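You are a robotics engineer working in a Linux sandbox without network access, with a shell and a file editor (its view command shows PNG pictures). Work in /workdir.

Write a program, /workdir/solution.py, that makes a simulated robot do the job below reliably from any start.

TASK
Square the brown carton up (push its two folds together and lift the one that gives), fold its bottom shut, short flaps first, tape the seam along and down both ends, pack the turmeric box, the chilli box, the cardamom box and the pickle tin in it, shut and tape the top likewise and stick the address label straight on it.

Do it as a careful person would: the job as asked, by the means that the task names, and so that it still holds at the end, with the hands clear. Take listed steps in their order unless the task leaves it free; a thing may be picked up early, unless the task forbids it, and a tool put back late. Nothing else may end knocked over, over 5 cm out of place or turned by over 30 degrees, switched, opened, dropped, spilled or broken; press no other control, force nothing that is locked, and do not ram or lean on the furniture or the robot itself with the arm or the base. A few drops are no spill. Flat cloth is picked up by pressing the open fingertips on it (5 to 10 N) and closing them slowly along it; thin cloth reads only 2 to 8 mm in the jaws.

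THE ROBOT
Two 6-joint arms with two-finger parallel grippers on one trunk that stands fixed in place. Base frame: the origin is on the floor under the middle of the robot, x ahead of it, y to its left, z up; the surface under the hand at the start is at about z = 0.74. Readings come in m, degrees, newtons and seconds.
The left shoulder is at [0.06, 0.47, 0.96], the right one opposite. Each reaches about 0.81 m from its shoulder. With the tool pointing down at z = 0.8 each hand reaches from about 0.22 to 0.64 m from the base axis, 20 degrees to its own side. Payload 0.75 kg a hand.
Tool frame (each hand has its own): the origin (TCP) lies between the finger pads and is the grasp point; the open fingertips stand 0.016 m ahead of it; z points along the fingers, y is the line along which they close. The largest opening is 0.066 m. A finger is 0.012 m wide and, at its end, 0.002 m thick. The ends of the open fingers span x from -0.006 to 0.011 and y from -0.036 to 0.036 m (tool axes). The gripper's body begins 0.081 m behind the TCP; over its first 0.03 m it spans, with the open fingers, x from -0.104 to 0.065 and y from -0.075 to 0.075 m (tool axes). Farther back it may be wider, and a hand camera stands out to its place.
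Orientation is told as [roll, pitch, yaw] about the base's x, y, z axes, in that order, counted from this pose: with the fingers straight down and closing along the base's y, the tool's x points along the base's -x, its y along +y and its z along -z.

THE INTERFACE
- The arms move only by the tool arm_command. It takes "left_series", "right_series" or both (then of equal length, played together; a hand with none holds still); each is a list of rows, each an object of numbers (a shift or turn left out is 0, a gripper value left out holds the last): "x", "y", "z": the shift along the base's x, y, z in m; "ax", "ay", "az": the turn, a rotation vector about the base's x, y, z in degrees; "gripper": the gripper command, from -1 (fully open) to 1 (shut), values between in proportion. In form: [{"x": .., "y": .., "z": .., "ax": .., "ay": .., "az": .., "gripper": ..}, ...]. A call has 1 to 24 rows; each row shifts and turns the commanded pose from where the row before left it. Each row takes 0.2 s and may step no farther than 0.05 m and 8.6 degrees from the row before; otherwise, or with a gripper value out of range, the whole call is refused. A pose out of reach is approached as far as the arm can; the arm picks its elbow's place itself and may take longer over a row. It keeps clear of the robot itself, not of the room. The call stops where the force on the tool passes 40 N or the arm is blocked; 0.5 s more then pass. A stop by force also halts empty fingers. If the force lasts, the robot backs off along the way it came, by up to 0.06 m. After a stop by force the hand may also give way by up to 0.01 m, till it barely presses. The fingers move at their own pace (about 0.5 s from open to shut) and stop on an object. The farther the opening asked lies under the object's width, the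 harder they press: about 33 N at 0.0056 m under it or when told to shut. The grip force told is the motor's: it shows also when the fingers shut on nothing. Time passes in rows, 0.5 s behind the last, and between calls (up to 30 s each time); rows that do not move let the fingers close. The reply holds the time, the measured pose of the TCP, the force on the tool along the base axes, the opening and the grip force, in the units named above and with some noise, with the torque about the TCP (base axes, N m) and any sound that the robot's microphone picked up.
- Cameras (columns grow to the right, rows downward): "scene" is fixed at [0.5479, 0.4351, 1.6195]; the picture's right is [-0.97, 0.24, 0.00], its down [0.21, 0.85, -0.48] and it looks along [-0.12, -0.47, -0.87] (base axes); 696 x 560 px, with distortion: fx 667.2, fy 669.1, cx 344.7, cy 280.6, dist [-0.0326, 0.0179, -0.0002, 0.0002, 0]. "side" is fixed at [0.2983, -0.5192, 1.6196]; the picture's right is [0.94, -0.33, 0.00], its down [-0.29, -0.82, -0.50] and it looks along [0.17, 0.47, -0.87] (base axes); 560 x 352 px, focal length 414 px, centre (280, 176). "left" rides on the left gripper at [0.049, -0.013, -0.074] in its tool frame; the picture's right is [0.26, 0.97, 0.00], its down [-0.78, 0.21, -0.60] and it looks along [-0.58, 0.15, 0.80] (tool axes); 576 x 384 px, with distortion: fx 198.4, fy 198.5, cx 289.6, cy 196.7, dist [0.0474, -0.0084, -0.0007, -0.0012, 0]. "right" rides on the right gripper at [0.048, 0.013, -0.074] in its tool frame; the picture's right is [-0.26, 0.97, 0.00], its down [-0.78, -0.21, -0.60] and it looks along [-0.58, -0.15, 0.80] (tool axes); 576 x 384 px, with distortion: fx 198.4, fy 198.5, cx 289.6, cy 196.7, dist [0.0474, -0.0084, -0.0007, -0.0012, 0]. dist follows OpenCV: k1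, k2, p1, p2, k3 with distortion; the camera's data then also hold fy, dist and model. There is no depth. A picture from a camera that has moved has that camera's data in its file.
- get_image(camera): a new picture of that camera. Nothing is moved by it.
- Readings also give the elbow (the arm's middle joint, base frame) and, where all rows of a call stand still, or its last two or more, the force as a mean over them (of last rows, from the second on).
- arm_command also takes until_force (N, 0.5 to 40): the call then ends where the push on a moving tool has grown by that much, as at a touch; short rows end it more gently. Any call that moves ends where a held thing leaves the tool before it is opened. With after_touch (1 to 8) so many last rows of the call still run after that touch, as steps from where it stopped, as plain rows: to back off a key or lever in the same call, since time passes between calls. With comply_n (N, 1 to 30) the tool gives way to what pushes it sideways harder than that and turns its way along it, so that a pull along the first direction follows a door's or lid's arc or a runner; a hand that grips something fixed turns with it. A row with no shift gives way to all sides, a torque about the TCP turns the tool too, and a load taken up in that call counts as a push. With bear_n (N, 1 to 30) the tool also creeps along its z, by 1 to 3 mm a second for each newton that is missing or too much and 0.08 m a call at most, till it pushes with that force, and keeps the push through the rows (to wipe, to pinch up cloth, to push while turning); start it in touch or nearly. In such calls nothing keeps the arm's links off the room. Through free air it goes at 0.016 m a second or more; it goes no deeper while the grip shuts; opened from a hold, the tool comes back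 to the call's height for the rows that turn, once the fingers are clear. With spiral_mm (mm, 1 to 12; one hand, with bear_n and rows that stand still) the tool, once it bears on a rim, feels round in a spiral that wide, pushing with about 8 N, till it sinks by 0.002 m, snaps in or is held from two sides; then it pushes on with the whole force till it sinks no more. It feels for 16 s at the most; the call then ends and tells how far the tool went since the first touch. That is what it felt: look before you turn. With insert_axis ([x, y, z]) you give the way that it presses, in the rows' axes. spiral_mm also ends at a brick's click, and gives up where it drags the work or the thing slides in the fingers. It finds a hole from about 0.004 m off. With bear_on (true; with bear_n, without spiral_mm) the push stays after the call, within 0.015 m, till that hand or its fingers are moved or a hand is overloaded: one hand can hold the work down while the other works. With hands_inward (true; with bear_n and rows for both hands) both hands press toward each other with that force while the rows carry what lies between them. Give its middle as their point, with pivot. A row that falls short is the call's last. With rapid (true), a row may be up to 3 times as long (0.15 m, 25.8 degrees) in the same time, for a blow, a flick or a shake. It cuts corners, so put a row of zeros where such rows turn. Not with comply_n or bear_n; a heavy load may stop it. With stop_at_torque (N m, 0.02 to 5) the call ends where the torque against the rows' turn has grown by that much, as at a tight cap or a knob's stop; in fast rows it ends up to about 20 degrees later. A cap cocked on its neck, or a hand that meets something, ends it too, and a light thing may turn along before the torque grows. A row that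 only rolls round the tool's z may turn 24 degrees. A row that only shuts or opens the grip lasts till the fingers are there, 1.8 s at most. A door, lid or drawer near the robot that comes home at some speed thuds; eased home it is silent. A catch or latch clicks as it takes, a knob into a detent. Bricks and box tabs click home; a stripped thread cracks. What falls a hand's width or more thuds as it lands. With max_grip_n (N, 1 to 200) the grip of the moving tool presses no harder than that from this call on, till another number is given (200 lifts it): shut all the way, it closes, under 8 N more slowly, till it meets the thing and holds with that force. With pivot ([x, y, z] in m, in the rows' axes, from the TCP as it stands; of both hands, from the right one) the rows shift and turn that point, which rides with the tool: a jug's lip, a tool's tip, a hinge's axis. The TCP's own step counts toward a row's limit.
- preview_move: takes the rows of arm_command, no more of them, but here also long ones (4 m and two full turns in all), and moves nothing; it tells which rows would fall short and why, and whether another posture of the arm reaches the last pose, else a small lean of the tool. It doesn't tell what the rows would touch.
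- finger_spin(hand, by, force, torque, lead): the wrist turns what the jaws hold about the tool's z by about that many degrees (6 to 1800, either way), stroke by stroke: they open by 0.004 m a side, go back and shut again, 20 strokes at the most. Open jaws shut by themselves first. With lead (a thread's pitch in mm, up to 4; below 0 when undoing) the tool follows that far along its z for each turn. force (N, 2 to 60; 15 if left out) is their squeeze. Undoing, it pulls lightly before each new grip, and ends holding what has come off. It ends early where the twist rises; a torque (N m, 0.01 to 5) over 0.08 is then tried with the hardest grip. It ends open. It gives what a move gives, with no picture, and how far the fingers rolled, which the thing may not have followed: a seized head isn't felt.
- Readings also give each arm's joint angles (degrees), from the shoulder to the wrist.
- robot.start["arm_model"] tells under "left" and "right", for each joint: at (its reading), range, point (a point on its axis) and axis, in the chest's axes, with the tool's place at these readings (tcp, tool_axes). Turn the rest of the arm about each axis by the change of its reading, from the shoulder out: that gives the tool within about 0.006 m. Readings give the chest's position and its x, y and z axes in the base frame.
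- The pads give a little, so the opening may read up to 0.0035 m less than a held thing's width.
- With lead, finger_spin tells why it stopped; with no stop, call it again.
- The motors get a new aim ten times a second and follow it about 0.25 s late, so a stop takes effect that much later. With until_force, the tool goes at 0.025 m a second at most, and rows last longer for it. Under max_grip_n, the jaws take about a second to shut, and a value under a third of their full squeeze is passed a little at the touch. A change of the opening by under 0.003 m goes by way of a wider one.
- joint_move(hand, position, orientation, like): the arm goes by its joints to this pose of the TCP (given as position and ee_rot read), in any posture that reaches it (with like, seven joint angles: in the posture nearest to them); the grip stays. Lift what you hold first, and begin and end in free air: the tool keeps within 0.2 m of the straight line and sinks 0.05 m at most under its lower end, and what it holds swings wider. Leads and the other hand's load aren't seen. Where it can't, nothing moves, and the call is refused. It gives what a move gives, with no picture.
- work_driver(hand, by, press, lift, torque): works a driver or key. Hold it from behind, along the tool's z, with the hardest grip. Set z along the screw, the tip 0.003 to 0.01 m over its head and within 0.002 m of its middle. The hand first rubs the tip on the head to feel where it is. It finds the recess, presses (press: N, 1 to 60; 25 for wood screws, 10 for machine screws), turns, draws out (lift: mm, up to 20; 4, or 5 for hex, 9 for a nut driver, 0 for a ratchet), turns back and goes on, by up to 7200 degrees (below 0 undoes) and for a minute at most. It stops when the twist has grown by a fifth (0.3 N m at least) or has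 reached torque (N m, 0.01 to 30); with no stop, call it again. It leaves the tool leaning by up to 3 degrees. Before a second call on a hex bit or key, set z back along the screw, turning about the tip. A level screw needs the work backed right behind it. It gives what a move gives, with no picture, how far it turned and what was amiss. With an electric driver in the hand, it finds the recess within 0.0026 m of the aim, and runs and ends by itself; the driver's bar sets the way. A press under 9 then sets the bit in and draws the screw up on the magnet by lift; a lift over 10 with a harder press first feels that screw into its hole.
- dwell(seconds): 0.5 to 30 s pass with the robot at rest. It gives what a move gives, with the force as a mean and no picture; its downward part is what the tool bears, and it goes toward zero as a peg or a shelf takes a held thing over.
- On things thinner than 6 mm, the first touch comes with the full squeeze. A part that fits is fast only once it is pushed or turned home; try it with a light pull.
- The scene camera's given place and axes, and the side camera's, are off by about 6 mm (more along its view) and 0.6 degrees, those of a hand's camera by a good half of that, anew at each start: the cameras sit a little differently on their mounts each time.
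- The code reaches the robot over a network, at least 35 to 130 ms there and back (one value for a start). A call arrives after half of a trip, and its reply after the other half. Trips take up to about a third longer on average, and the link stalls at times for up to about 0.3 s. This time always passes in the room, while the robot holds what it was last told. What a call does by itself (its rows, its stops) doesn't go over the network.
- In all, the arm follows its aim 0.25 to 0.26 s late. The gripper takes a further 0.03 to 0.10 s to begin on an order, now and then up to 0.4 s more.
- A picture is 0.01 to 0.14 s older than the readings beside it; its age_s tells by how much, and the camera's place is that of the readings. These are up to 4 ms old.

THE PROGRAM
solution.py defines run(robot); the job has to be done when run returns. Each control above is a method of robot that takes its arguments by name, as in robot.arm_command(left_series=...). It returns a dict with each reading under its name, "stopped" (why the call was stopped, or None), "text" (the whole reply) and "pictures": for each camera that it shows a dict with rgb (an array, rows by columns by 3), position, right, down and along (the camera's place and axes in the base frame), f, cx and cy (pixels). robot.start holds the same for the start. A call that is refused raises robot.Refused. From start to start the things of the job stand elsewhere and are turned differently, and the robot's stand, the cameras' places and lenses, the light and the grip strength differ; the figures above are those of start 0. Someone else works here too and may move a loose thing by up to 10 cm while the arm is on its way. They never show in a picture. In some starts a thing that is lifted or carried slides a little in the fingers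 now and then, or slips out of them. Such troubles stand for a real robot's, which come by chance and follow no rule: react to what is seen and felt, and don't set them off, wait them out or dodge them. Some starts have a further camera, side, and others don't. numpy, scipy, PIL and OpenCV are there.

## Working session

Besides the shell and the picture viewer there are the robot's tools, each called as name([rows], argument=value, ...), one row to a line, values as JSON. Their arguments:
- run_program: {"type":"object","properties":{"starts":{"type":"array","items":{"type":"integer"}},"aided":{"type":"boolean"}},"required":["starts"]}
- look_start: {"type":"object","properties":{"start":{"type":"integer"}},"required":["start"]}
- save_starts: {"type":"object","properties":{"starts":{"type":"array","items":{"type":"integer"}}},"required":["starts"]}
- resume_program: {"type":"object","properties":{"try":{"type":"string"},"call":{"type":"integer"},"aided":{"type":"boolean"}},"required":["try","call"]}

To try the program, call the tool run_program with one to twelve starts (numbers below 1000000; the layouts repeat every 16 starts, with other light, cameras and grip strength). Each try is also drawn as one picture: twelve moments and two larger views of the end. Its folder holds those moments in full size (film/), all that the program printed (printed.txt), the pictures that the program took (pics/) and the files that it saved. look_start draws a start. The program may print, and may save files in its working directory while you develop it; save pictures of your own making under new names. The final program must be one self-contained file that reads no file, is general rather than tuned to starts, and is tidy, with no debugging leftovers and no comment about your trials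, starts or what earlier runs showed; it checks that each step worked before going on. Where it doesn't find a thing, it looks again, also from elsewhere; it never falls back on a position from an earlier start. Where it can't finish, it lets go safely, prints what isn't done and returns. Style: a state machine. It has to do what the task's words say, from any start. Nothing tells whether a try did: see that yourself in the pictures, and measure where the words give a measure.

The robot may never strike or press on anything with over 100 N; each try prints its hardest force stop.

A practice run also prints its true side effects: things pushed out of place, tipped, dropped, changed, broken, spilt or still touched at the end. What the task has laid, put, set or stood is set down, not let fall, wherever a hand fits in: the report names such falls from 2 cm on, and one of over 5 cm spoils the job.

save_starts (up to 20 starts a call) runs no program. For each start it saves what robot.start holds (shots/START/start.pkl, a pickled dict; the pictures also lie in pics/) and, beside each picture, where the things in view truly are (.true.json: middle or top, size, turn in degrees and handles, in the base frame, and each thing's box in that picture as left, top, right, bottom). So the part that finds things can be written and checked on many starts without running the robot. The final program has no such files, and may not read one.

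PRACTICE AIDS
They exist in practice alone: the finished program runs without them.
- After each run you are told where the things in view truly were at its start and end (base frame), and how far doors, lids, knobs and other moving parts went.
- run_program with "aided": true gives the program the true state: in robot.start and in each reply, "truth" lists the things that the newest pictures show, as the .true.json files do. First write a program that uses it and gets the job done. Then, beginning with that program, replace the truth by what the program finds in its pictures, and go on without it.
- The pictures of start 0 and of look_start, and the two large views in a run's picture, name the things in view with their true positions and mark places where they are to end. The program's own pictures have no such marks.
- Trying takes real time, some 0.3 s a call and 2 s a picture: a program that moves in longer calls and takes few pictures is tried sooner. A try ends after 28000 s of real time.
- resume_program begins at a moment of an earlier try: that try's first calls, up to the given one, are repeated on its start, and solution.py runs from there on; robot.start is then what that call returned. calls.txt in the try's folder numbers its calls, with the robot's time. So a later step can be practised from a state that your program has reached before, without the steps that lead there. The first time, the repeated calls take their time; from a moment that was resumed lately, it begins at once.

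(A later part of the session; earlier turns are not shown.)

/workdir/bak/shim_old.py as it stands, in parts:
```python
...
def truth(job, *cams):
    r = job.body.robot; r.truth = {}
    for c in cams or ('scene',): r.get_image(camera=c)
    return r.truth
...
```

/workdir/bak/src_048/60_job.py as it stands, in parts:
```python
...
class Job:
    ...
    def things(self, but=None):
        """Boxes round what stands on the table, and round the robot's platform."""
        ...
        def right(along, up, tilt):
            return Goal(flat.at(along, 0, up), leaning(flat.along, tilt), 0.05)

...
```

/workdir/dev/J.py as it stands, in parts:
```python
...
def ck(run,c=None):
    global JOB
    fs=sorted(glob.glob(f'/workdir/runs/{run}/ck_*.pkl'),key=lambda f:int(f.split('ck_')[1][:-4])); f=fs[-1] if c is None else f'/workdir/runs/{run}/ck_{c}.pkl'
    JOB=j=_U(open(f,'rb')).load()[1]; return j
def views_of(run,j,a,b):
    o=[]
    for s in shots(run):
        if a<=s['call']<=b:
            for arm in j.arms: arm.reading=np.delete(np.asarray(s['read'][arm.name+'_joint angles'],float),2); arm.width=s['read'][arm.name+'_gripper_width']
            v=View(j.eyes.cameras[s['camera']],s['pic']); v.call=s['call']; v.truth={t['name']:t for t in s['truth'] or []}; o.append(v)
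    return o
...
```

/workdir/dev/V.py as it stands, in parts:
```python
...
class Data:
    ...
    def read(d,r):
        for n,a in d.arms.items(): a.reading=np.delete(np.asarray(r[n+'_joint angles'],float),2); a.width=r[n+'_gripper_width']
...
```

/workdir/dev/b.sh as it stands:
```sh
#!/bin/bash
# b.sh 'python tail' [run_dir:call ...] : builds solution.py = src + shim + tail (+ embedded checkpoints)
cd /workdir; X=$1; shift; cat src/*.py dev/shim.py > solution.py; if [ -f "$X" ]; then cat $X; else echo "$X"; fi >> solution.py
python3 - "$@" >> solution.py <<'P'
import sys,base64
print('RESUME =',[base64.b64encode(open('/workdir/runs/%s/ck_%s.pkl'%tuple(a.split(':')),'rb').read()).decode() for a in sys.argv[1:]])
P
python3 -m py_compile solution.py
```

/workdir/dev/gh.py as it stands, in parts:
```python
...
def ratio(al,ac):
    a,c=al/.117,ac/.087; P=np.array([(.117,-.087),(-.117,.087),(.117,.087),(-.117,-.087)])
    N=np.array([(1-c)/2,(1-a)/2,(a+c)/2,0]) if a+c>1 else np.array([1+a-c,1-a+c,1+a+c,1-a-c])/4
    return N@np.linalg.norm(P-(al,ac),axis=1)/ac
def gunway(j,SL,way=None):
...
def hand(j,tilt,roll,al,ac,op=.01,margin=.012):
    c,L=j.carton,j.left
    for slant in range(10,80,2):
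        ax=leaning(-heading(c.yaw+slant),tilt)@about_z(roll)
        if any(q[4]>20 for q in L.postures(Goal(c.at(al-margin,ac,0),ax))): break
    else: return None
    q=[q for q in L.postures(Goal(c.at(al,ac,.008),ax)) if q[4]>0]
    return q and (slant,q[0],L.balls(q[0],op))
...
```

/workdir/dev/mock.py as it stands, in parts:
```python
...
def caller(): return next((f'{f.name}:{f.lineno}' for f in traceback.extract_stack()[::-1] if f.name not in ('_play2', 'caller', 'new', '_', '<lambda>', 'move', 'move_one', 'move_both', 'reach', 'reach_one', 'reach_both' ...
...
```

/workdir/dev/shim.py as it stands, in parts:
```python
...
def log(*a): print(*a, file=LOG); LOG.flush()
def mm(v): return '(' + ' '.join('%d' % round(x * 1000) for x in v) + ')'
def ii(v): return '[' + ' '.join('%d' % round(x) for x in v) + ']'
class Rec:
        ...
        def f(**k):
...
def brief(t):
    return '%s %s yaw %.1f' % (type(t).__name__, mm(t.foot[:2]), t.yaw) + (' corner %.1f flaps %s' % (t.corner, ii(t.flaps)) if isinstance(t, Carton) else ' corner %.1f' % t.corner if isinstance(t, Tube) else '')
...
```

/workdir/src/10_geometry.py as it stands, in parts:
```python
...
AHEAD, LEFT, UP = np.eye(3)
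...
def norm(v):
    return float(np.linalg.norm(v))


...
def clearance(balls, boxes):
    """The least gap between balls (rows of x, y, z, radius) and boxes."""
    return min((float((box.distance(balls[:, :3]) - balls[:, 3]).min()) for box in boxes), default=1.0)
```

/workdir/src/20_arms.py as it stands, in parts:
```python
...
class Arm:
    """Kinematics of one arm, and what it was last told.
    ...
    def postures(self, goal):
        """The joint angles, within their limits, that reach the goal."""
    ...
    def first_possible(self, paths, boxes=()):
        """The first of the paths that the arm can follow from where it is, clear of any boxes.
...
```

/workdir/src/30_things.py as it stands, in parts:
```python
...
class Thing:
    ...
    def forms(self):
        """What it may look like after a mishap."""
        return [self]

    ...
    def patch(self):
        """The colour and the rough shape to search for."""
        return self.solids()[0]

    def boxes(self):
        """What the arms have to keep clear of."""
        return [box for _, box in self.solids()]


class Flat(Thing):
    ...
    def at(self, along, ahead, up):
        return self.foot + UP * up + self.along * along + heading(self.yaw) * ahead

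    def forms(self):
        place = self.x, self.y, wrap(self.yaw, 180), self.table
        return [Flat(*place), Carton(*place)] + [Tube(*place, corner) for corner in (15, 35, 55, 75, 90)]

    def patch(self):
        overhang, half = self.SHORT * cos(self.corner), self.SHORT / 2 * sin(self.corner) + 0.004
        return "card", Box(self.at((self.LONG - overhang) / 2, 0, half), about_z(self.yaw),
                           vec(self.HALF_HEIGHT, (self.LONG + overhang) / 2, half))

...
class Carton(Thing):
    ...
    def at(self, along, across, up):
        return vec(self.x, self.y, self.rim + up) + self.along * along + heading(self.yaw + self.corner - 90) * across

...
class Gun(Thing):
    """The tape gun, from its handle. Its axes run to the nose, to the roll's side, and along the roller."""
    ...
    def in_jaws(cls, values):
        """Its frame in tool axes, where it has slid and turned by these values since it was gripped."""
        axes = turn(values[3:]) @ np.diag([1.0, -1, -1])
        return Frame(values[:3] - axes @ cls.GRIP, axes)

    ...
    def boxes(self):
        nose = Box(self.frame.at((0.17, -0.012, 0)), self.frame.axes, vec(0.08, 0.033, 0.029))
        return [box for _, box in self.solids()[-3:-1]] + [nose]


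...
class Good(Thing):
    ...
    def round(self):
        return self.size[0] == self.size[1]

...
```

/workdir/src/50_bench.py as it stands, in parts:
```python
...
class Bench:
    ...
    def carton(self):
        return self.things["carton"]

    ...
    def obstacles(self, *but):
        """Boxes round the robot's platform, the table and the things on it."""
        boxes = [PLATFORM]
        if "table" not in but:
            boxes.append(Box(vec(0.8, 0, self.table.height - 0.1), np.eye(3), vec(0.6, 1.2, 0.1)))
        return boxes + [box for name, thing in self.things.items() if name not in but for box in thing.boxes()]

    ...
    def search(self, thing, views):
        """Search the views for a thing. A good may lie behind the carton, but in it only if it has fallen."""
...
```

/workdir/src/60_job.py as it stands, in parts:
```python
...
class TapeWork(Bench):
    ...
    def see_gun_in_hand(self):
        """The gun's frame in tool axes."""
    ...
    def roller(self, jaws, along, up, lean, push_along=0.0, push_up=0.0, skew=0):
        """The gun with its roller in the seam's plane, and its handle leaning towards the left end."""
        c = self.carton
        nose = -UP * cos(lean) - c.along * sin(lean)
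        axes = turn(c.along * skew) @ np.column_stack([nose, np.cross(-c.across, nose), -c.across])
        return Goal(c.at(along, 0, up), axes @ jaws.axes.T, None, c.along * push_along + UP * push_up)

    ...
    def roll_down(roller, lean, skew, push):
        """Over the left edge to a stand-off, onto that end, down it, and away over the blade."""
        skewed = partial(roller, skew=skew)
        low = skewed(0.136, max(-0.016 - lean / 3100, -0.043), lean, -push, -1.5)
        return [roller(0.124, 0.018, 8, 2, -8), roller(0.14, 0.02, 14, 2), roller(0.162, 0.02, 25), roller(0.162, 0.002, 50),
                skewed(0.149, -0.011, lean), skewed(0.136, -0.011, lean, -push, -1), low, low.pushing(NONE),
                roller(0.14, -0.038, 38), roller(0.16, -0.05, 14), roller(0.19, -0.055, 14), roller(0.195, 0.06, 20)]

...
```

```bash
cd /workdir && grep -n -B4 -A3 'XX' runs/064_start{17,18,24}/log.txt | cut -d/ -f2- | sed 's/log.txt//' | cut -c1-230 | head -70
```

```text
064_start17/-373-   m 684 put_gun_back:1789 | r (556 -611 826) e(-1 0 -5) F[3 -1 -5] w49.8 q5=74 T0.04
064_start17/-374-== check_tape call 684 t 1000.0 cpu 81
064_start17/-375-   a 687 tape_gaps:1921 l (369 -48 888) e(0 1 -1) [58 34 74 5 43 -12] 6.0s
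064_start17/-376-   a 690 tape_gaps:1921 r (500 -330 890) e(-1 0 1) [4 31 80 30 82 -114] 10.2s
064_start17/:377:  XX Trouble('the tape does not hold the flaps') ['check_tape:2115', 'tape_gaps:1925']
064_start17/-378-== recover call 694 t 1016.2 cpu 89
064_start17/-379-   m 696 let_go:2186 | r (499 -329 891) e(-2 1 2) F[-2 0 -3] w65.7 q5=82 T-0.11
064_start17/-380-   m 697 retreat:434 | r (516 -356 949) e(1 4 -1) F[0 1 -4] w65.7 q5=93 T-0.09
--
064_start18/-189-   m 329 put_gun_back:1789 | r (463 -626 832) e(-4 2 0) F[0 1 -5] w50.0 q5=61 T0.10
064_start18/-190-== check_tape call 329 t 527.9 cpu 39
064_start18/-191-   a 332 tape_gaps:1921 l (344 -53 975) e(0 -1 3) [61 28 67 2 57 2] 5.5s
064_start18/-192-   a 336 tape_gaps:1921 r (490 -322 972) e(-1 2 -1) [8 26 72 23 94 -113] 11.3s
064_start18/:193:  XX Trouble('the tape does not hold the flaps') ['check_tape:2115', 'tape_gaps:1925']
064_start18/-194-== recover call 340 t 544.7 cpu 47
064_start18/-195-   m 342 let_go:2186 | r (490 -323 970) e(-2 1 -3) F[0 1 2] w66.0 q5=93 T0.08
064_start18/-196-   m 343 retreat:434 | r (507 -350 1030) e(0 3 -5) F[-14 -1 -4] w66.0 q5=107 T-0.12
--
064_start24/-144-   m 253 put_gun_back:1789 | r (537 -646 828) e(0 1 -6) F[1 0 -4] w49.6 q5=70 T0.07
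064_start24/-145-== check_tape call 253 t 401.4 cpu 30
064_start24/-146-   a 256 tape_gaps:1921 l (344 -57 976) e(1 0 2) [61 30 66 2 58 -1] 5.6s
064_start24/-147-   a 260 tape_gaps:1921 r (487 -332 976) e(0 0 1) [5 24 74 29 91 -113] 11.5s
064_start24/:148:  XX Trouble('the tape does not hold the flaps') ['check_tape:2115', 'tape_gaps:1925']
064_start24/-149-== recover call 264 t 418.5 cpu 38
064_start24/-150-   m 266 let_go:2186 | r (487 -333 976) e(0 -1 1) F[6 1 -1] w65.8 q5=91 T0.11
064_start24/-151-   m 267 retreat:434 | r (504 -362 1034) e(2 0 -3) F[-11 0 -4] w65.8 q5=105 T-0.09
--
064_start24/-170-   a 324 fold_short_flaps:1641 l (374 -68 898) e(1 1 2) [58 34 106 -1 -34 2] 2.2s
064_start24/-171-   a 326 fold_short_flaps:1641 r (512 -320 897) e(0 1 1) [0 43 67 46 96 -123] 1.5s
064_start24/-172-  !! arm_command 327 514.0 stopped in row 9 (left hand): the force on the tool passed its limit at 40 N (the readings are from after the stop); the commanded pose is now the mea | 
064_start24/-173-   m 327 fold_short_flaps:1641 | l (388 -115 889) e(0 0 0) F[4 -8 -4] w60.1 q5=-27 T-0.06 | r (513 -338 903) e(0 0 0) F[-9 -1 0] w60.5 q5=89 T-0.09
064_start24/:174:  XX Trouble('a move was stopped') ['shut:2086', 'fold_short_flaps:1641', 'move_both:1300', 'move:426']
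064_start24/-175-== recover call 327 t 514.0 cpu 62
064_start24/-176-   m 329 let_go:2186 | r (512 -336 903) e(0 2 0) F[-11 -1 1] w66.2 q5=89 T-0.10
064_start24/-177-   m 330 retreat:434 | r (532 -381 954) e(1 5 3) F[-12 2 0] w66.2 q5=101 T-0.10
--
064_start24/-196-   a 387 fold_short_flaps:1641 l (364 -57 897) e(-1 0 1) [58 32 109 -3 -37 3] 2.9s
064_start24/-197-   a 389 fold_short_flaps:1641 r (500 -311 898) e(0 -1 2) [1 40 72 46 93 -124] 1.8s
064_start24/-198-  !! arm_command 390 603.1 stopped in row 9 (left hand): the force on the tool passed its limit at 40 N (the readings are from after the stop); the commanded pose is now the mea | 
064_start24/-199-   m 390 fold_short_flaps:1641 | l (383 -100 891) e(0 0 0) F[3 -7 -4] w59.6 q5=-30 T-0.12 | r (504 -325 901) e(0 0 0) F[-8 -2 0] w59.7 q5=86 T-0.12
064_start24/:200:  XX Trouble('a move was stopped') ['shut:2086', 'fold_short_flaps:1641', 'move_both:1300', 'move:426']
064_start24/-201-== recover call 390 t 603.1 cpu 86
064_start24/-202-   m 392 let_go:2186 | r (502 -325 901) e(-1 1 0) F[-8 -1 0] w66.2 q5=86 T-0.03
064_start24/-203-   m 393 retreat:434 | r (524 -369 951) e(3 5 3) F[-11 1 0] w66.3 q5=97 T-0.12
--
064_start24/-220-   a 445 fold_short_flaps:1641 l (360 -59 897) e(1 -1 1) [59 32 109 0 -36 1] 2.1s
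064_start24/-221-   a 446 fold_short_flaps:1641 r (498 -310 896) e(0 -1 0) [1 40 72 46 93 -124] 0.8s
064_start24/-222-  !! arm_command 447 685.3 stopped in row 9 (left hand): the force on the tool passed its limit at 40 N (the readings are from after the stop); the commanded pose is now the mea | 
064_start24/-223-   m 447 fold_short_flaps:1641 | l (376 -100 893) e(0 0 0) F[4 -8 -4] w59.7 q5=-30 T-0.04 | r (501 -324 901) e(0 0 0) F[-8 -1 0] w59.9 q5=86 T-0.10
064_start24/:224:  XX Trouble('a move was stopped') ['shut:2086', 'fold_short_flaps:1641', 'move_both:1300', 'move:426']
064_start24/-225-== recover call 447 t 685.3 cpu 110
064_start24/-226-   m 449 let_go:2186 | r (501 -324 902) e(0 0 0) F[-7 0 -1] w65.4 q5=86 T-0.09
064_start24/-227-   m 450 retreat:434 | r (521 -367 953) e(1 5 4) F[-11 1 -1] w65.4 q5=98 T-0.09
--
064_start24/-244-   a 503 fold_short_flaps:1641 l (361 -60 897) e(1 0 1) [59 32 109 -1 -36 2] 2.0s
064_start24/-245-   a 504 fold_short_flaps:1641 r (498 -313 896) e(0 -2 0) [1 40 72 46 93 -124] 0.9s
064_start24/-246-  !! arm_command 505 768.4 stopped in row 9 (left hand): the force on the tool passed its limit at 40 N (the readings are from after the stop); the commanded pose is now the mea | 
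064_start24/-247-   m 505 fold_short_flaps:1641 | l (377 -104 891) e(0 0 0) F[6 -9 -4] w59.6 q5=-30 T0.00 | r (501 -327 903) e(0 0 0) F[-10 -1 0] w60.0 q5=86 T-0.10
064_start24/:248:  XX Trouble('a move was stopped') ['shut:2086', 'fold_short_flaps:1641', 'move_both:1300', 'move:426']
064_start24/-249-== recover call 505 t 768.4 cpu 134
064_start24/-250-   m 507 let_go:2186 | r (501 -325 904) e(0 2 1) F[-10 -1 1] w66.0 q5=87 T-0.12
064_start24/-251-   m 508 retreat:434 | r (522 -369 954) e(3 6 4) F[-11 2 0] w66.0 q5=98 T-0.11
--
064_start24/-268-   a 565 fold_short_flaps:1641 l (359 -60 897) e(0 0 1) [60 32 109 1 -36 0] 3.0s
064_start24/-269-   a 567 fold_short_flaps:1641 r (500 -310 896) e(0 0 0) [1 41 71 46 94 -124] 1.6s
064_start24/-270-  !! arm_command 568 859.3 stopped in row 9 (left hand): the force on the tool passed its limit at 40 N (the readings are from after the stop); the commanded pose is now the mea | 
064_start24/-271-   m 568 fold_short_flaps:1641 | l (377 -104 891) e(0 0 0) F[4 -8 -6] w59.4 q5=-30 T-0.02 | r (503 -326 903) e(0 0 0) F[-9 -1 0] w59.9 q5=87 T-0.09
064_start24/:272:  XX Trouble('a move was stopped') ['shut:2086', 'fold_short_flaps:1641', 'move_both:1300', 'move:426']
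064_start24/-273-== recover call 568 t 859.3 cpu 162
064_start24/-274-   m 570 let_go:2186 | r (502 -324 903) e(0 2 1) F[-7 -1 0] w66.1 q5=87 T-0.09
```

```bash
cd /workdir && cat > /tmp/t.py <<'E'
exec(open('/workdir/dev/J.py').read())
for run in ['064_start17','064_start18','064_start20','064_start24','064_start26']:
  L=open(f'/workdir/runs/{run}/log.txt').read().split('\n')
  for i,l in enumerate(L):
   if 'XX' in l and 'not hold' in l:
    c=int(L[i+1].split()[3]); cs=sorted(int(f.split('ck_')[1][:-4]) for f in glob.glob(f'/workdir/runs/{run}/ck_*.pkl')); j=ck(run,max(k for k in cs if k<c))
    V=views_of(run,j,c-len(j.eyes.cameras)+1,c); t=time.process_time()
    R=[j.search(f,V) for f in j.carton.forms()]
    tr={k:v for vv in V for k,v in vv.truth.items()}
    b=max(R,key=lambda p:p[1].merit*p[1].support)
    print(run,c,ii([p[1].merit*p[1].support for p in R]),brief(R[0][0]),'%.2f'%R[0][1].support,'\n    ',brief(b[0]),'%.2f'%b[1].support,[round(v['now']) for k,v in sorted(tr.items()) if 'flap' in k and ('top' if j.carton.upright else 'bottom') in k and 'now' in v],tr.get('brown carton',{}).get('yaw'))
E
OMP_NUM_THREADS=1 python3 /tmp/t.py
```

```text
064_start17 694 [252 68 102 111 107 136 253 252] Carton (453 -168) yaw 36.3 corner 94.1 flaps [90 90 89 90] 0.76 
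     Carton (453 -169) yaw 36.4 corner 94.1 flaps [88 90 61 86] 0.72 [90, 90, 90, 90] -54.0
064_start18 340 [124 101 16 33 89 136 198 124] Carton (467 -153) yaw 48.1 corner 92.4 flaps [85 85 89 87] 0.55 
     Carton (469 -156) yaw 47.9 corner 89.6 flaps [85 84 68 88] 0.65 [90, 90, 90, 90] -42.0
064_start20 477 [165 105 110 103 103 99 167 165] Carton (459 -169) yaw 43.0 corner 88.6 flaps [90 90 88 89] 0.65 
     Carton (459 -169) yaw 43.1 corner 88.7 flaps [84 90 55 87] 0.65 [90, 90, 90, 90] -47.0
064_start24 264 [81 142 22 24 31 42 63 81] Carton (455 -181) yaw 38.0 corner 91.9 flaps [90 90 77 88] 0.47 
     Carton (463 -171) yaw 45.7 corner 90.8 flaps [-1 -1 1 1] 0.58 [90, 90, 90, 91] -43.0
064_start26 641 [217 71 84 86 178 380 384 217] Carton (458 -182) yaw 36.0 corner 93.0 flaps [90 90 91 89] 0.66 
     Carton (458 -182) yaw 35.7 corner 93.1 flaps [87 90 52 54] 0.78 [53, 53, 89, 91] -55.0
064_start26 772 [265 71 80 81 169 336 347 265] Carton (445 -177) yaw 33.5 corner 93.0 flaps [90 90 91 95] 0.70 
     Carton (445 -177) yaw 33.4 corner 93.1 flaps [87 90 53 54] 0.74 [53, 53, 89, 91] -57.0
```

```bash
cd /workdir && for r in 064_start26 064_start20; do grep -A9 'a .*draw_tape:1886' runs/$r/log.txt | grep -v '^   a' | grep 'see\|:1889\|:1898\|:1902\|heard' | sed 's/sup.*| true/true/; s/draw_tape://; s/q5=[-0-9]* //' | tr -s ' ' | cut -c1-150 | awk '/heard/{printf "%s", " <" $3 $4 $5 ">"; next} {print}'; done
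```

```text
 see 242 carton moved 1.5 Carton (413 -187) yaw 25.7 corner 88.8 flaps [89 90 89 89] true (333 -220 877) y-64.0 t90 bbf=90 fbf=90 lbf=90 lw=87 rbf=91
 <rip,rip> m 244 1889 | r (469 -303 957) e(1 -1 2) F[6 -1 -12] w21.8 T-0.39
 m 248 1898 | r (460 -281 945) e(2 -1 2) F[3 -2 11] w21.8 T-0.22
 <rip,rip> m 249 1902 | r (419 -200 944) e(0 1 -1) F[-1 -4 9] w21.8 T-0.02
 <rip,rip,rip> see 602 carton moved 0.7 Carton (438 -189) yaw 24.3 corner 92.7 flaps [89 91 91 92] true (515 -149 792) y-66.0 t90 btf=90 ftf=90 ltf=90 lw=87 rtf=91
 <rip,rip> m 603 1889 | r (490 -304 873) e(0 2 2) F[6 -1 -12] w21.8 T-0.24
 m 607 1898 | r (479 -285 857) e(-1 -2 -2) F[5 0 8] w21.7 T-0.06
 <snap> m 608 1902 | r (443 -203 857) e(-1 0 0) F[-2 -4 9] w21.7 T-0.01
 see 732 carton moved 1.3 Carton (433 -185) yaw 25.7 corner 92.8 flaps [89 91 90 92] true (510 -143 792) y-64.0 t90 btf=90 ftf=90 ltf=90 lw=87 rtf=91
 <rip,rip> m 733 1889 | r (489 -299 873) e(0 1 2) F[5 -1 -12] w22.0 T-0.20
 m 737 1898 | r (476 -277 857) e(-2 1 -2) F[5 -1 7] w21.7 T-0.03
 <snap> m 738 1902 | r (440 -199 858) e(1 -1 0) F[-1 -4 9] w21.7 T-0.06
 see 861 carton moved 1.4 Carton (434 -185) yaw 25.4 corner 92.8 flaps [89 91 90 92] true (510 -142 792) y-65.0 t90 btf=90 ftf=90 ltf=90 lw=87 rtf=91
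 <rip,rip,rip> m 862 1889 | r (488 -297 872) e(0 4 1) F[6 -1 -13] w19.7 T-0.21
 m 866 1898 | r (478 -279 858) e(0 -1 -1) F[3 -1 7] w19.7 T-0.05
 <rip,rip> m 867 1902 | r (442 -200 858) e(2 -2 0) F[-2 -4 11] w19.7 T-0.01
 see 239 carton moved 0.9 Carton (438 -186) yaw 28.0 corner 88.6 flaps [89 91 90 88] true (359 -223 877) y-62.0 t90 bbf=90 fbf=90 lbf=90 lw=87
 <rip,rip> m 240 1889 | r (497 -297 949) e(-1 2 -2) F[6 -1 -10] w21.8 T-0.36
 m 243 1898 | r (485 -277 939) e(-1 -1 -1) F[2 -2 10] w21.8 T-0.10
 <rip,rip> m 244 1902 | r (445 -202 940) e(0 -3 1) F[-2 -6 9] w21.8 T-0.26
 see 339 carton moved 1.3 Carton (429 -189) yaw 29.0 corner 88.4 flaps [89 91 88 87] true (351 -228 877) y-61.0 t90 bbf=90 fbf=90 lbf=90 lw=87
 <rip,rip> m 340 1889 | r (493 -304 952) e(2 -2 1) F[8 -2 -10] w21.7 T-0.33
 <rip> m 343 1898 | r (481 -280 939) e(2 -1 -1) F[2 0 10] w21.7 T-0.16
 <snap> m 344 1902 | r (432 -201 927) e(-5 1 -12) F[1 -2 9] w21.7 T-0.03
 see 435 carton moved 1.8 Carton (420 -191) yaw 28.3 corner 89.1 flaps [89 91 89 86] true (341 -228 876) y-62.0 t89 bbf=90 fbf=90 lbf=90 lw=87
 <rip,rip> m 439 1889 | r (483 -306 953) e(2 -2 1) F[8 -1 -12] w21.5 T-0.37
 m 443 1898 | r (469 -281 942) e(0 1 3) F[4 1 12] w21.5 T-0.14
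 <rip,rip> m 444 1902 | r (426 -208 941) e(-1 -4 -1) F[-2 -4 12] w21.5 T-0.27
 <rip,rip,rip> see 577 carton moved 1.7 Carton (423 -188) yaw 27.9 corner 89.1 flaps [89 91 89 83] true (344 -224 876) y-62.0 t89 bbf=90 fbf=90 lbf=90 lw=87
 <rip,rip,rip> m 579 1889 | r (486 -302 954) e(3 0 3) F[7 -1 -11] w21.6 T-0.36
 m 582 1898 | r (473 -279 941) e(2 0 2) F[4 1 13] w21.6 T-0.14
 <rip,snap> m 583 1902 | r (423 -204 928) e(-7 -2 -13) F[0 -4 6] w21.6 T0.00
 see 675 carton moved 1.8 Carton (425 -191) yaw 28.7 corner 88.9 flaps [89 91 89 85] true (347 -229 877) y-61.0 t89 bbf=90 btf=2 fbf=90 lbf=90 lw=87
 <rip,rip> m 677 1889 | r (488 -301 953) e(1 3 2) F[8 -2 -12] w21.5 T-0.41
 m 680 1898 | r (478 -280 941) e(3 2 2) F[5 -1 13] w21.5 T-0.17
 <rip,rip> m 681 1902 | r (434 -206 940) e(2 -1 -2) F[-3 -6 11] w21.5 T-0.17
 <rip,rip,rip>
```

```bash
cd /workdir && cat dev/gs.py; grep '^== tape' runs/064_start20/log.txt; cat > dev/x24.py <<'E'
# true carton and gun pose after each move of the taping
@patch(Body,'move')
def _(do,b,*a,**k):
    try: return do()
    finally:
        if 'draw_tape' in [f.name for f in traceback.extract_stack()] and not caller().startswith(('correct','hold')):
            b.robot.truth={}; j=JOB
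            try: jaws=j.see_gun_in_hand()
            except Trouble: jaws=None
            T=b.robot.truth; c=j.carton
            if jaws: log('     ROLLER',mm((j.right.hand.at(jaws.at(Gun.ROLLER))-c.at(0,0,0))@np.column_stack([c.along,c.across,UP])))
            log('     TRUE',*['%s %s %s %s'%(''.join(w[0] for w in n.split()),mm(t['centre']),t.get('yaw'),t.get('tilt')) for n,t in T.items() if n in ('brown carton','red tape gun')])
STOP = lambda j,n,k: n in ('check_tape','recover')
E
dev/b.sh dev/x24.py 064_start26:577 064_start20:$(grep '^== tape' runs/064_start20/log.txt | sed -n 2p | cut -d' ' -f4)
```

```text
exec(open('/workdir/dev/J.py').read())
import re
def seat(j,read,t):
    a=j.right; a.reading=np.delete(np.asarray(read['right_joint angles'],float),2); h=a.hand
    c,k=vec(*t['centre']),vec(*t['handles'][0]); d=unit(c-k)@h.axes; p=(k+(c-k)/2-h.place)@h.axes
    return 'dr %.0f pry %.0f %s'%(-np.degrees(np.arcsin(d[2]))/.983,bearing(d)+10.5,mm(p+vec(0,.009,0)))
for run in sys.argv[1:]:
    j=ck(run); S=list(shots(run))
    for l in logline(run,'see_gun_in_hand'):
        c=int(l.split()[1]); o=[]
        for lo,hi in ((c-3,c),(c+3,c+7)):
            s=next(((s,t) for s in S if lo<=s['call']<=hi for t in s['truth'] if 'gun' in t['name']),None)
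            if s: o.append(seat(j,s[0]['read'],s[1]))
        print(run,c,re.sub(r"[',]|cpu.*|\n",'',l.split(' ',4)[4]),*o,sep=' | ')
    if run=='060_start45':
        s,o=pickle.load(open('/workdir/runs/063_start45/o.pkl','rb')); print(' at wall',seat(j,s,[t for t in o[0]['truth'] if 'gun' in t['name']][0]))
== tape call 215 t 321.9 cpu 24
== tape call 316 t 483.4 cpu 38
== tape call 412 t 639.9 cpu 52
== tape call 554 t 873.7 cpu 93
== tape call 651 t 1032.5 cpu 106
== tape call 752 t 1194.8 cpu 119
```

resume_program(try="064_start20", call=316, aided=true)

```text
start 20: the program ran to its end; ended at 587 s after 92 calls; force stops 0; side effects: none; picture: runs/066_start20/film.png
truly, at the start (base frame, m): brown carton middle [0.514, -0.186, 0.742], turned -94.0 degrees; turmeric box middle [0.446, 0.02, 0.757], turned -6.0 degrees; brown carton inside top [0.47, -0.183, 0.828], turned -94.0 degrees; chilli box middle [0.437, 0.157, 0.757], turned 25.0 degrees; cardamom box middle [0.547, 0.028, 0.755], turned -98.0 degrees; pickle tin middle [0.507, 0.292, 0.761], turned -64.0 degrees; address label middle [0.657, 0.147, 0.815], turned -63.0 degrees; brown carton front bottom flap middle [0.421, -0.18, 0.742], turned to 0.0 degrees (shut 90.0, open 0.0); brown carton left bottom flap middle [0.427, -0.145, 0.749], turned to 0.0 degrees (shut 90.0, open 0.0); brown carton back bottom flap middle [0.41, -0.349, 0.752], turned to 0.0 degrees (shut 90.0, open 0.0); brown carton left wall middle [0.517, -0.151, 0.749], turned to 2.0 degrees (shut 90.0, open 0.0); brown carton back wall middle [0.504, -0.355, 0.752], turned to 178.0 degrees (shut 90.0, open 0.0); brown carton left top flap middle [0.606, -0.156, 0.749], turned to 0.0 degrees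 (shut 90.0, open 0.0); brown carton front top flap middle [0.608, -0.192, 0.742], turned to 0.0 degrees (shut 90.0, open 0.0); brown carton back top flap middle [0.597, -0.361, 0.752], turned to 0.0 degrees (shut 90.0, open 0.0)
truly, at the end (base frame, m): brown carton middle [0.409, -0.228, 0.876], turned -44.0 degrees; turmeric box middle [0.395, 0.276, 0.757], turned 173.0 degrees; brown carton inside top [0.47, -0.166, 0.921], turned -44.0 degrees; chilli box middle [0.416, 0.177, 0.757], turned 25.0 degrees; cardamom box middle [0.55, 0.195, 0.755], turned -99.0 degrees; pickle tin middle [0.507, 0.292, 0.761], turned -64.0 degrees; address label middle [0.657, 0.147, 0.815], turned -63.0 degrees; red tape gun middle [0.602, -0.6, 0.769], turned 27.0 degrees; brown carton front top flap middle [0.41, -0.228, 0.783], turned to 0.3 degrees (shut 90.0, open 0.0)
truly, parts that move: brown carton front bottom flap turns from 90 (shut) to 0 (open) degrees: 0 at the start, 0 to 90.3 on the way, 90.2 at the end; brown carton left bottom flap turns from 90 (shut) to 0 (open) degrees: 0 at the start, 0 to 94.1 on the way, 89.9 at the end; brown carton back bottom flap turns from 90 (shut) to 0 (open) degrees: 0 at the start, -0.4 to 90.3 on the way, 90.2 at the end; brown carton left wall turns from 90 (shut) to 0 (open) degrees: 2 at the start, 2 to 135 on the way, 87.8 at the end; brown carton back wall turns from 90 (shut) to 0 (open) degrees: 178 at the start, 45 to 178 on the way, 92.2 at the end; brown carton left top flap turns from 90 (shut) to 0 (open) degrees: 0 at the start, -0.4 to 0 on the way, -0.3 at the end; brown carton front top flap turns from 90 (shut) to 0 (open) degrees: 0 at the start, -1.6 to 1.3 on the way, 0.3 at the end; brown carton back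 top flap turns from 90 (shut) to 0 (open) degrees: 0 at the start, -3.4 to 2 on the way, 1.5 at the end
halted
```

resume_program(try="064_start26", call=577, aided=true)

```text
start 26: the program ran to its end; ended at 940 s after 93 calls; force stops 0; side effects: none; picture: runs/067_start26/film.png
truly, at the start (base frame, m): brown carton middle [0.39, -0.167, 0.742], turned -80.0 degrees; turmeric box middle [0.323, 0.042, 0.757], turned 47.0 degrees; brown carton inside top [0.346, -0.174, 0.828], turned -80.0 degrees; chilli box middle [0.364, 0.286, 0.757], turned 94.0 degrees; cardamom box middle [0.481, 0.057, 0.755], turned -59.0 degrees; pickle tin middle [0.34, 0.173, 0.761], turned -124.0 degrees; address label middle [0.621, 0.108, 0.815], turned -113.0 degrees; brown carton left wall middle [0.384, -0.132, 0.749], turned to 2.0 degrees (shut 90.0, open 0.0); brown carton left bottom flap middle [0.295, -0.148, 0.749], turned to 0.0 degrees (shut 90.0, open 0.0); brown carton front bottom flap middle [0.298, -0.183, 0.742], turned to 0.0 degrees (shut 90.0, open 0.0); brown carton left top flap middle [0.473, -0.116, 0.749], turned to 0.0 degrees (shut 90.0, open 0.0); brown carton front top flap middle [0.483, -0.15, 0.742], turned to 0.0 degrees (shut 90.0, open 0.0); brown carton back wall middle [0.42, -0.334, 0.752], turned to 178.0 degrees (shut 90.0, open 0.0); brown carton back bottom flap middle [0.327, -0.35, 0.752], turned to 0.0 degrees (shut 90.0, open 0.0); brown carton back top flap middle [0.512, -0.318, 0.752], turned to 0.0 degrees (shut 90.0, open 0.0); brown carton right wall middle [0.426, -0.369, 0.745], turned to 2.0 degrees (shut 90.0, open 0.0)
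truly, at the end (base frame, m): brown carton middle [0.524, -0.13, 0.792], turned -57.0 degrees; turmeric box middle [0.45, -0.092, 0.764], turned 121.0 degrees; address label middle [0.621, 0.108, 0.815], turned -113.0 degrees; red tape gun middle [0.496, -0.576, 0.769], turned 18.0 degrees; brown carton right wall middle [0.519, -0.282, 0.792], turned to 87.7 degrees (shut 90.0, open 0.0); brown carton right top flap middle [0.494, -0.246, 0.838], turned to 91.2 degrees (shut 90.0, open 0.0); brown carton back wall middle [0.381, -0.229, 0.792], turned to 92.3 degrees (shut 90.0, open 0.0); brown carton back top flap middle [0.411, -0.211, 0.869], turned to 53.4 degrees (shut 90.0, open 0.0)
truly, parts that move: brown carton left wall turns from 90 (shut) to 0 (open) degrees: 2 at the start, 2 to 135 on the way, 87.7 at the end; brown carton left bottom flap turns from 90 (shut) to 0 (open) degrees: 0 at the start, 0 to 94.5 on the way, 89.7 at the end; brown carton front bottom flap turns from 90 (shut) to 0 (open) degrees: 0 at the start, -0.3 to 90.3 on the way, 90 at the end; brown carton left top flap turns from 90 (shut) to 0 (open) degrees: 0 at the start, 0 to 94.6 on the way, 88.9 at the end; brown carton front top flap turns from 90 (shut) to 0 (open) degrees: 0 at the start, -1.2 to 90.3 on the way, 53 at the end; brown carton back wall turns from 90 (shut) to 0 (open) degrees: 178 at the start, 45 to 178 on the way, 92.3 at the end; brown carton back bottom flap turns from 90 (shut) to 0 (open) degrees: 0 at the start, -1.9 to 90.3 on the way, 90 at the end; brown carton back top flap turns from 90 (shut) to 0 (open) degrees: 0 at the start, -1.2 to 90.3 on the way, 53.4 at the end
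halted
```

```bash
cd /workdir; for r in runs/066* runs/067*; do echo $r; grep -A70 -m1 'see_gun' $r/log.txt | grep -v 'hold_bes\|put_gun' | sed 's/cpu.*//; s/draw_tape://; s/see_gun_in_hand [0-9]*//; s/| l .*| r/r/; s/q5=[-0-9]* //' | tr -d "'," | tr -s ' ' | awk '/^ m /{printf "\n"} {printf "%s", $0}'; echo; done
```

```text
runs/066_start20
 ((189 36 -2) [0 -2 1])  a 335 1886 r (508 -327 879) e(0 2 -1) [-19 45 106 -51 -71 108] 5.5s see 339 carton moved 1.4 Carton (429 -189) yaw 29.0 corner 88.3 flaps [89 91 88 88] sup 0.69 n 222 doubt (6 9)  heard 340 rip rip
 m 340 1889 | r (495 -303 952) e(3 -2 0) F[9 -2 -12] w21.4 T-0.36 ((189 34 -2) [0 -2 0])  ROLLER (-132 2 28) TRUE bc (351 -227 877) -61.0 89 rtg (565 -429 920) 119.0 93
 m 345 1896 | r (487 -294 960) e(6 -12 7) F[10 1 -3] w21.4 T0.17 ((191 31 -2) [0 -2 -1])  ROLLER (-125 0 38) TRUE bc (351 -227 877) -61.0 89 rtg (502 -313 1110) -63.0 89 heard 351 rip
 m 351 1898 | r (482 -280 940) e(2 -1 1) F[4 -1 12] w21.4 T-0.18 ((191 31 -3) [0 -1 -1])  ROLLER (-110 0 18) TRUE bc (351 -229 876) -61.0 90 rtg (496 -306 1089) -59.0 90 heard 356 rip rip
 m 356 1902 | r (438 -204 939) e(2 -2 -1) F[-3 -7 12] w21.4 T-0.28 ((190 32 -5) [0 -1 0])  ROLLER (-22 -2 18) TRUE bc (351 -230 876) -61.0 90 rtg (454 -231 1088) -64.0 89 heard 365 rip rip rip
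 m 365 1904 | r (384 -103 940) e(3 -1 0) F[0 -7 11] w21.4 T-0.30 ((190 33 -5) [0 -1 0])  ROLLER (95 0 19) TRUE bc (351 -230 876) -61.0 90 rtg (399 -129 1088) -63.0 89 way 0 heard 370 rip
 m 370 1906 | r (358 -64 909) e(1 -5 -1) F[0 -11 -1] w21.4 T0.43 ((187 35 -4) [0 0 1])  ROLLER (147 -3 -12) TRUE bc (351 -230 876) -61.0 90 rtg (288 65 948) -63.0 87 heard 376 rip
 m 376 1908 r (386 -94 907) e(23 -24 -3) F[1 14 -11] w22.1 T0.36 ((185 35 -32) [1 8 1])  ROLLER (111 -20 -14) TRUE bc (406 -253 878) -43.0 90 rtg (319 36 951) -75.0 93
 m 381 1910 | r (386 -97 874) e(22 -27 -4) F[-3 -8 1] w21.8 T0.21 ((183 35 -37) [1 9 1])  ROLLER (112 -28 -47) TRUE bc (407 -253 878) -43.0 90 rtg (318 34 920) -77.0 93 heard 386 snap
 m 387 1911 | r (330 -7 984) e(-5 12 2) F[1 0 -10] w21.8 T0.17 ((185 34 -29) [0 7 0])  ROLLER (208 -25 68) TRUE bc (406 -253 878) -43.0 90 rtg (324 -9 1136) -91.0 82
 m 392 1913 | l (471 8 980) e(3 -1 2) F[14 -8 -1] w10.2 T0.01 ((184 36 -29) [0 7 1])  ROLLER (211 -25 69) TRUE bc (409 -228 876) -44.0 90 rtg (324 -9 1137) -91.0 82== check_tape call 408 t 586.8 == END call 408 t 586.8
runs/067_start26
 ((191 32 -17) [0 4 0])  a 598 1886 r (504 -335 799) e(0 0 0) [-18 43 117 -37 -76 74] 3.8s see 602 carton moved 0.6 Carton (438 -189) yaw 24.4 corner 92.8 flaps [89 91 91 92] sup 0.69 n 284 doubt (4 5)  heard 603 rip rip
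 m 603 1889 | r (490 -304 873) e(-1 2 2) F[6 -2 -12] w22.0 T-0.22 ((186 24 -34) [-1 8 -2])  ROLLER (-132 -18 24) TRUE bc (515 -149 792) -66.0 90 rtg (545 -446 850) 120.0 94
 m 608 1896 | r (484 -290 877) e(3 -4 3) F[4 0 -1] w21.9 T0.19 ((189 26 -33) [-1 8 -2])  ROLLER (-118 -16 38) TRUE bc (515 -149 792) -66.0 90 rtg (491 -317 1026) -88.0 85
 m 615 1898 | r (477 -283 856) e(-3 0 -3) F[3 -1 8] w21.9 T-0.06 ((189 26 -32) [-2 8 -2])  ROLLER (-108 -18 17) TRUE bc (515 -149 792) -66.0 90 rtg (485 -314 1004) -92.0 85 heard 620 snap
 m 620 1902 | r (442 -202 856) e(-2 2 0) F[-1 -5 10] w21.9 T-0.01 ((188 27 -37) [-1 9 -1])  ROLLER (-18 -21 17) TRUE bc (515 -149 792) -66.0 90 rtg (449 -235 1004) -98.0 84
 m 628 1904 | r (395 -98 851) e(-2 0 -4) F[0 -4 7] w21.3 T0.25 ((181 29 -59) [-1 16 -1])  ROLLER (99 -44 19) TRUE bc (515 -149 792) -66.0 90 rtg (396 -132 1001) -125.0 77 way 4
 m 633 1906 | r (381 -58 830) e(5 -5 0) F[-2 -11 0] w21.3 T0.37 ((179 34 -56) [-1 15 1])  ROLLER (152 -37 -6) TRUE bc (515 -149 792) -66.0 90 rtg (320 65 899) -78.0 74
 m 639 1908 r (390 -76 832) e(8 -10 2) F[-1 18 -9] w21.4 T0.57 ((178 37 -60) [-1 16 2])  ROLLER (136 -41 -6) TRUE bc (516 -149 792) -65.0 90 rtg (334 49 904) -83.0 75
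 m 644 1910 | r (390 -77 800) e(8 -11 1) F[-5 -4 1] w21.4 T0.52 ((178 37 -61) [-1 16 2])  ROLLER (135 -42 -38) TRUE bc (517 -148 792) -65.0 90 rtg (335 47 872) -83.0 74
 m 650 1911 | r (355 -3 905) e(-2 9 4) F[0 0 -10] w21.4 T0.20 ((180 37 -57) [-1 16 2])  ROLLER (212 -39 71) TRUE bc (517 -148 792) -65.0 90 rtg (343 -7 1057) -107.0 76
 m 655 1913 | l (475 10 900) e(-4 -3 2) F[11 -8 -3] w10.6 T-0.09 ((180 37 -57) [-1 16 2])  ROLLER (212 -39 72) TRUE bc (524 -130 792) -57.0 90 rtg (343 -7 1057) -107.0 76== check_tape call 670 t 940.4 == END call 670 t 940.4
```

```bash
cd /workdir; cat > /tmp/t.py <<'E'
exec(open('/workdir/dev/gh.py').read())
J=[(ck('064_start23',190),(92,0)),(ck('064_start20',215),(86,0)),(ck('064_start26',577),(80,8)),(ck('064_start17',633),(80,8)),(ck('060_start41',516),(72,8))]
S=[sum(gunway(j,SL),[]) for j,SL in J]
print([brief(j.carton)[7:26] for j,_ in J])
for tilt,roll,al,ac in product((63,),(0,10,20,30),(.06,.075,.09),(.058,.063)):
    o=[]
    for (j,_),A in zip(J,S):
        r=hand(j,tilt,roll,al,ac); c=j.carton
        if r: B=r[2]; o.append('s%d g%2d c%d'%(r[0],clearance(B,A)*1000,1000*clearance(B[np.linalg.norm(B[:,:3]-c.at(al,ac,0),axis=1)>.03],c.boxes())))
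    print(tilt,roll,al,ac,'r %.2f'%ratio(al,ac),*o,sep=' | ')
E
OMP_NUM_THREADS=1 python3 /tmp/t.py
```

```text
['(415 -192) yaw 25.9', '(437 -186) yaw 28.1', '(438 -189) yaw 24.4', '(435 -190) yaw 25.2', '(435 -189) yaw 25.6']
63 | 0 | 0.06 | 0.058 | r 1.85 | s52 g19 c4 | s54 g19 c4 | s62 g-3 c4 | s60 g 0 c4 | s60 g-2 c5
63 | 0 | 0.06 | 0.063 | r 1.65 | s52 g24 c4 | s54 g24 c4 | s62 g 1 c5 | s62 g 1 c4 | s60 g 2 c5
63 | 0 | 0.075 | 0.058 | r 1.61 | s48 g19 c4 | s48 g19 c4 | s58 g 1 c5 | s56 g 5 c4 | s54 g 7 c5
63 | 0 | 0.075 | 0.063 | r 1.42 | s48 g24 c4 | s50 g24 c4 | s58 g 6 c5 | s56 g10 c4 | s56 g 8 c5
63 | 0 | 0.09 | 0.058 | r 1.33 | s42 g20 c8 | s44 g20 c7 | s52 g12 c6 | s52 g12 c6 | s50 g14 c6
63 | 0 | 0.09 | 0.063 | r 1.14 | s44 g25 c7 | s44 g25 c7 | s54 g13 c8 | s52 g17 c9 | s50 g19 c8
63 | 10 | 0.06 | 0.058 | r 1.85 | s52 g19 c3 | s54 g19 c2 | s62 g 0 c3 | s60 g 4 c3 | s60 g 0 c3
63 | 10 | 0.06 | 0.063 | r 1.65 | s52 g24 c3 | s54 g24 c3 | s62 g 5 c3 | s62 g 5 c3 | s60 g 4 c3
63 | 10 | 0.075 | 0.058 | r 1.61 | s48 g19 c3 | s48 g19 c2 | s58 g 4 c3 | s56 g 8 c3 | s54 g11 c3
63 | 10 | 0.075 | 0.063 | r 1.42 | s48 g24 c3 | s50 g24 c3 | s58 g 8 c3 | s56 g13 c3 | s56 g12 c3
63 | 10 | 0.09 | 0.058 | r 1.33 | s42 g20 c5 | s44 g20 c6 | s52 g15 c8 | s50 g19 c7 | s50 g19 c7
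63 | 10 | 0.09 | 0.063 | r 1.14 | s44 g25 c5 | s44 g25 c6 | s54 g16 c7 | s52 g20 c7 | s50 g24 c6
63 | 20 | 0.06 | 0.058 | r 1.85 | s52 g19 c1 | s54 g19 c1 | s62 g 4 c2 | s60 g 8 c1 | s60 g 4 c1
63 | 20 | 0.06 | 0.063 | r 1.65 | s52 g24 c1 | s54 g24 c1 | s62 g 8 c2 | s62 g 9 c1 | s60 g 9 c1
63 | 20 | 0.075 | 0.058 | r 1.61 | s48 g19 c1 | s48 g19 c1 | s56 g12 c2 | s56 g12 c1 | s54 g17 c1
63 | 20 | 0.075 | 0.063 | r 1.42 | s48 g24 c1 | s50 g24 c1 | s58 g13 c2 | s56 g17 c1 | s54 g22 c1
63 | 20 | 0.09 | 0.058 | r 1.33 | s42 g20 c3 | s44 g20 c4 | s52 g19 c6 | s50 g19 c5 | s50 g19 c5
63 | 20 | 0.09 | 0.063 | r 1.14 | s44 g25 c4 | s44 g25 c4 | s52 g24 c5 | s52 g24 c5 | s50 g24 c4
63 | 30 | 0.06 | 0.058 | r 1.85 | s52 g14 c0 | s54 g11 c0 | s62 g 0 c1 | s60 g 2 c0 | s60 g 2 c0
63 | 30 | 0.06 | 0.063 | r 1.65 | s52 g19 c0 | s54 g16 c0 | s62 g 4 c1 | s62 g 4 c0 | s60 g 7 c0
63 | 30 | 0.075 | 0.058 | r 1.61 | s46 g20 c0 | s48 g20 c0 | s56 g 7 c1 | s56 g 7 c0 | s54 g 8 c0
63 | 30 | 0.075 | 0.063 | r 1.42 | s48 g25 c0 | s50 g22 c0 | s58 g 9 c0 | s56 g12 c0 | s54 g12 c0
63 | 30 | 0.09 | 0.058 | r 1.33 | s42 g21 c2 | s44 g20 c2 | s52 g12 c4 | s50 g15 c3 | s50 g 8 c3
63 | 30 | 0.09 | 0.063 | r 1.14 | s44 g25 c2 | s44 g25 c3 | s52 g16 c3 | s52 g17 c3 | s50 g12 c3
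```

```bash
cd /workdir && cat > /tmp/t.py <<'E'
exec(open('/workdir/dev/gh.py').read())
j=ck('064_start17',633); c=j.carton
for x,y,yaw in ((.436,-.19,25),(.436,-.17,25),(.436,-.15,25),(.436,-.13,25),(.446,-.15,25),(.436,-.15,20)):
    c.x,c.y,c.yaw=x,y,yaw; R=j.right; jaws=Gun.in_jaws(np.zeros(6)); R.point=jaws.at(Gun.ROLLER); roller=partial(j.roller,jaws)
    R.aim=[q for q in R.postures(roller(.1,.018,7)) if q[4]<0][0]; R.width=.022; j.things.pop('gun',0)
    P=[j.roll_down(roller,*s,6) for s in j.SLANTS]; w=Arm.first_possible.__wrapped__(R,P,j.obstacles('carton')); SL=j.SLANTS[[p is w for p in P].index(True)]
    A=sum(gunway(j,SL),[]); o=[]
    for h in ((63,0,.065,.063),(63,0,.075,.063),(63,10,.075,.063),(63,10,.082,.062)):
        r=hand(j,*h); o.append('s%d g%2d'%(r[0],clearance(r[2],A)*1000))
    print(x,y,yaw,SL,'q5 top',[round(q[4]) for q in R.postures(roller(-.12,.034,8))][:1],*o,sep=' | ')
E
OMP_NUM_THREADS=1 python3 /tmp/t.py
```

```text
0.436 | -0.19 | 25 | (80, 8) | q5 top | [-42] | s60 g 5 | s56 g10 | s56 g13 | s54 g15
0.436 | -0.17 | 25 | (80, 8) | q5 top | [-42] | s56 g13 | s52 g18 | s52 g21 | s50 g23
0.436 | -0.15 | 25 | (80, 8) | q5 top | [-41] | s52 g21 | s48 g24 | s48 g24 | s46 g24
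0.436 | -0.13 | 25 | (80, 8) | q5 top | [-41] | s48 g24 | s44 g25 | s44 g25 | s42 g24
0.446 | -0.15 | 25 | (80, 8) | q5 top | [-41] | s54 g17 | s50 g22 | s50 g24 | s48 g23
0.436 | -0.15 | 20 | (76, 8) | q5 top | [42] | s58 g 6 | s56 g 9 | s56 g11 | s54 g14
```

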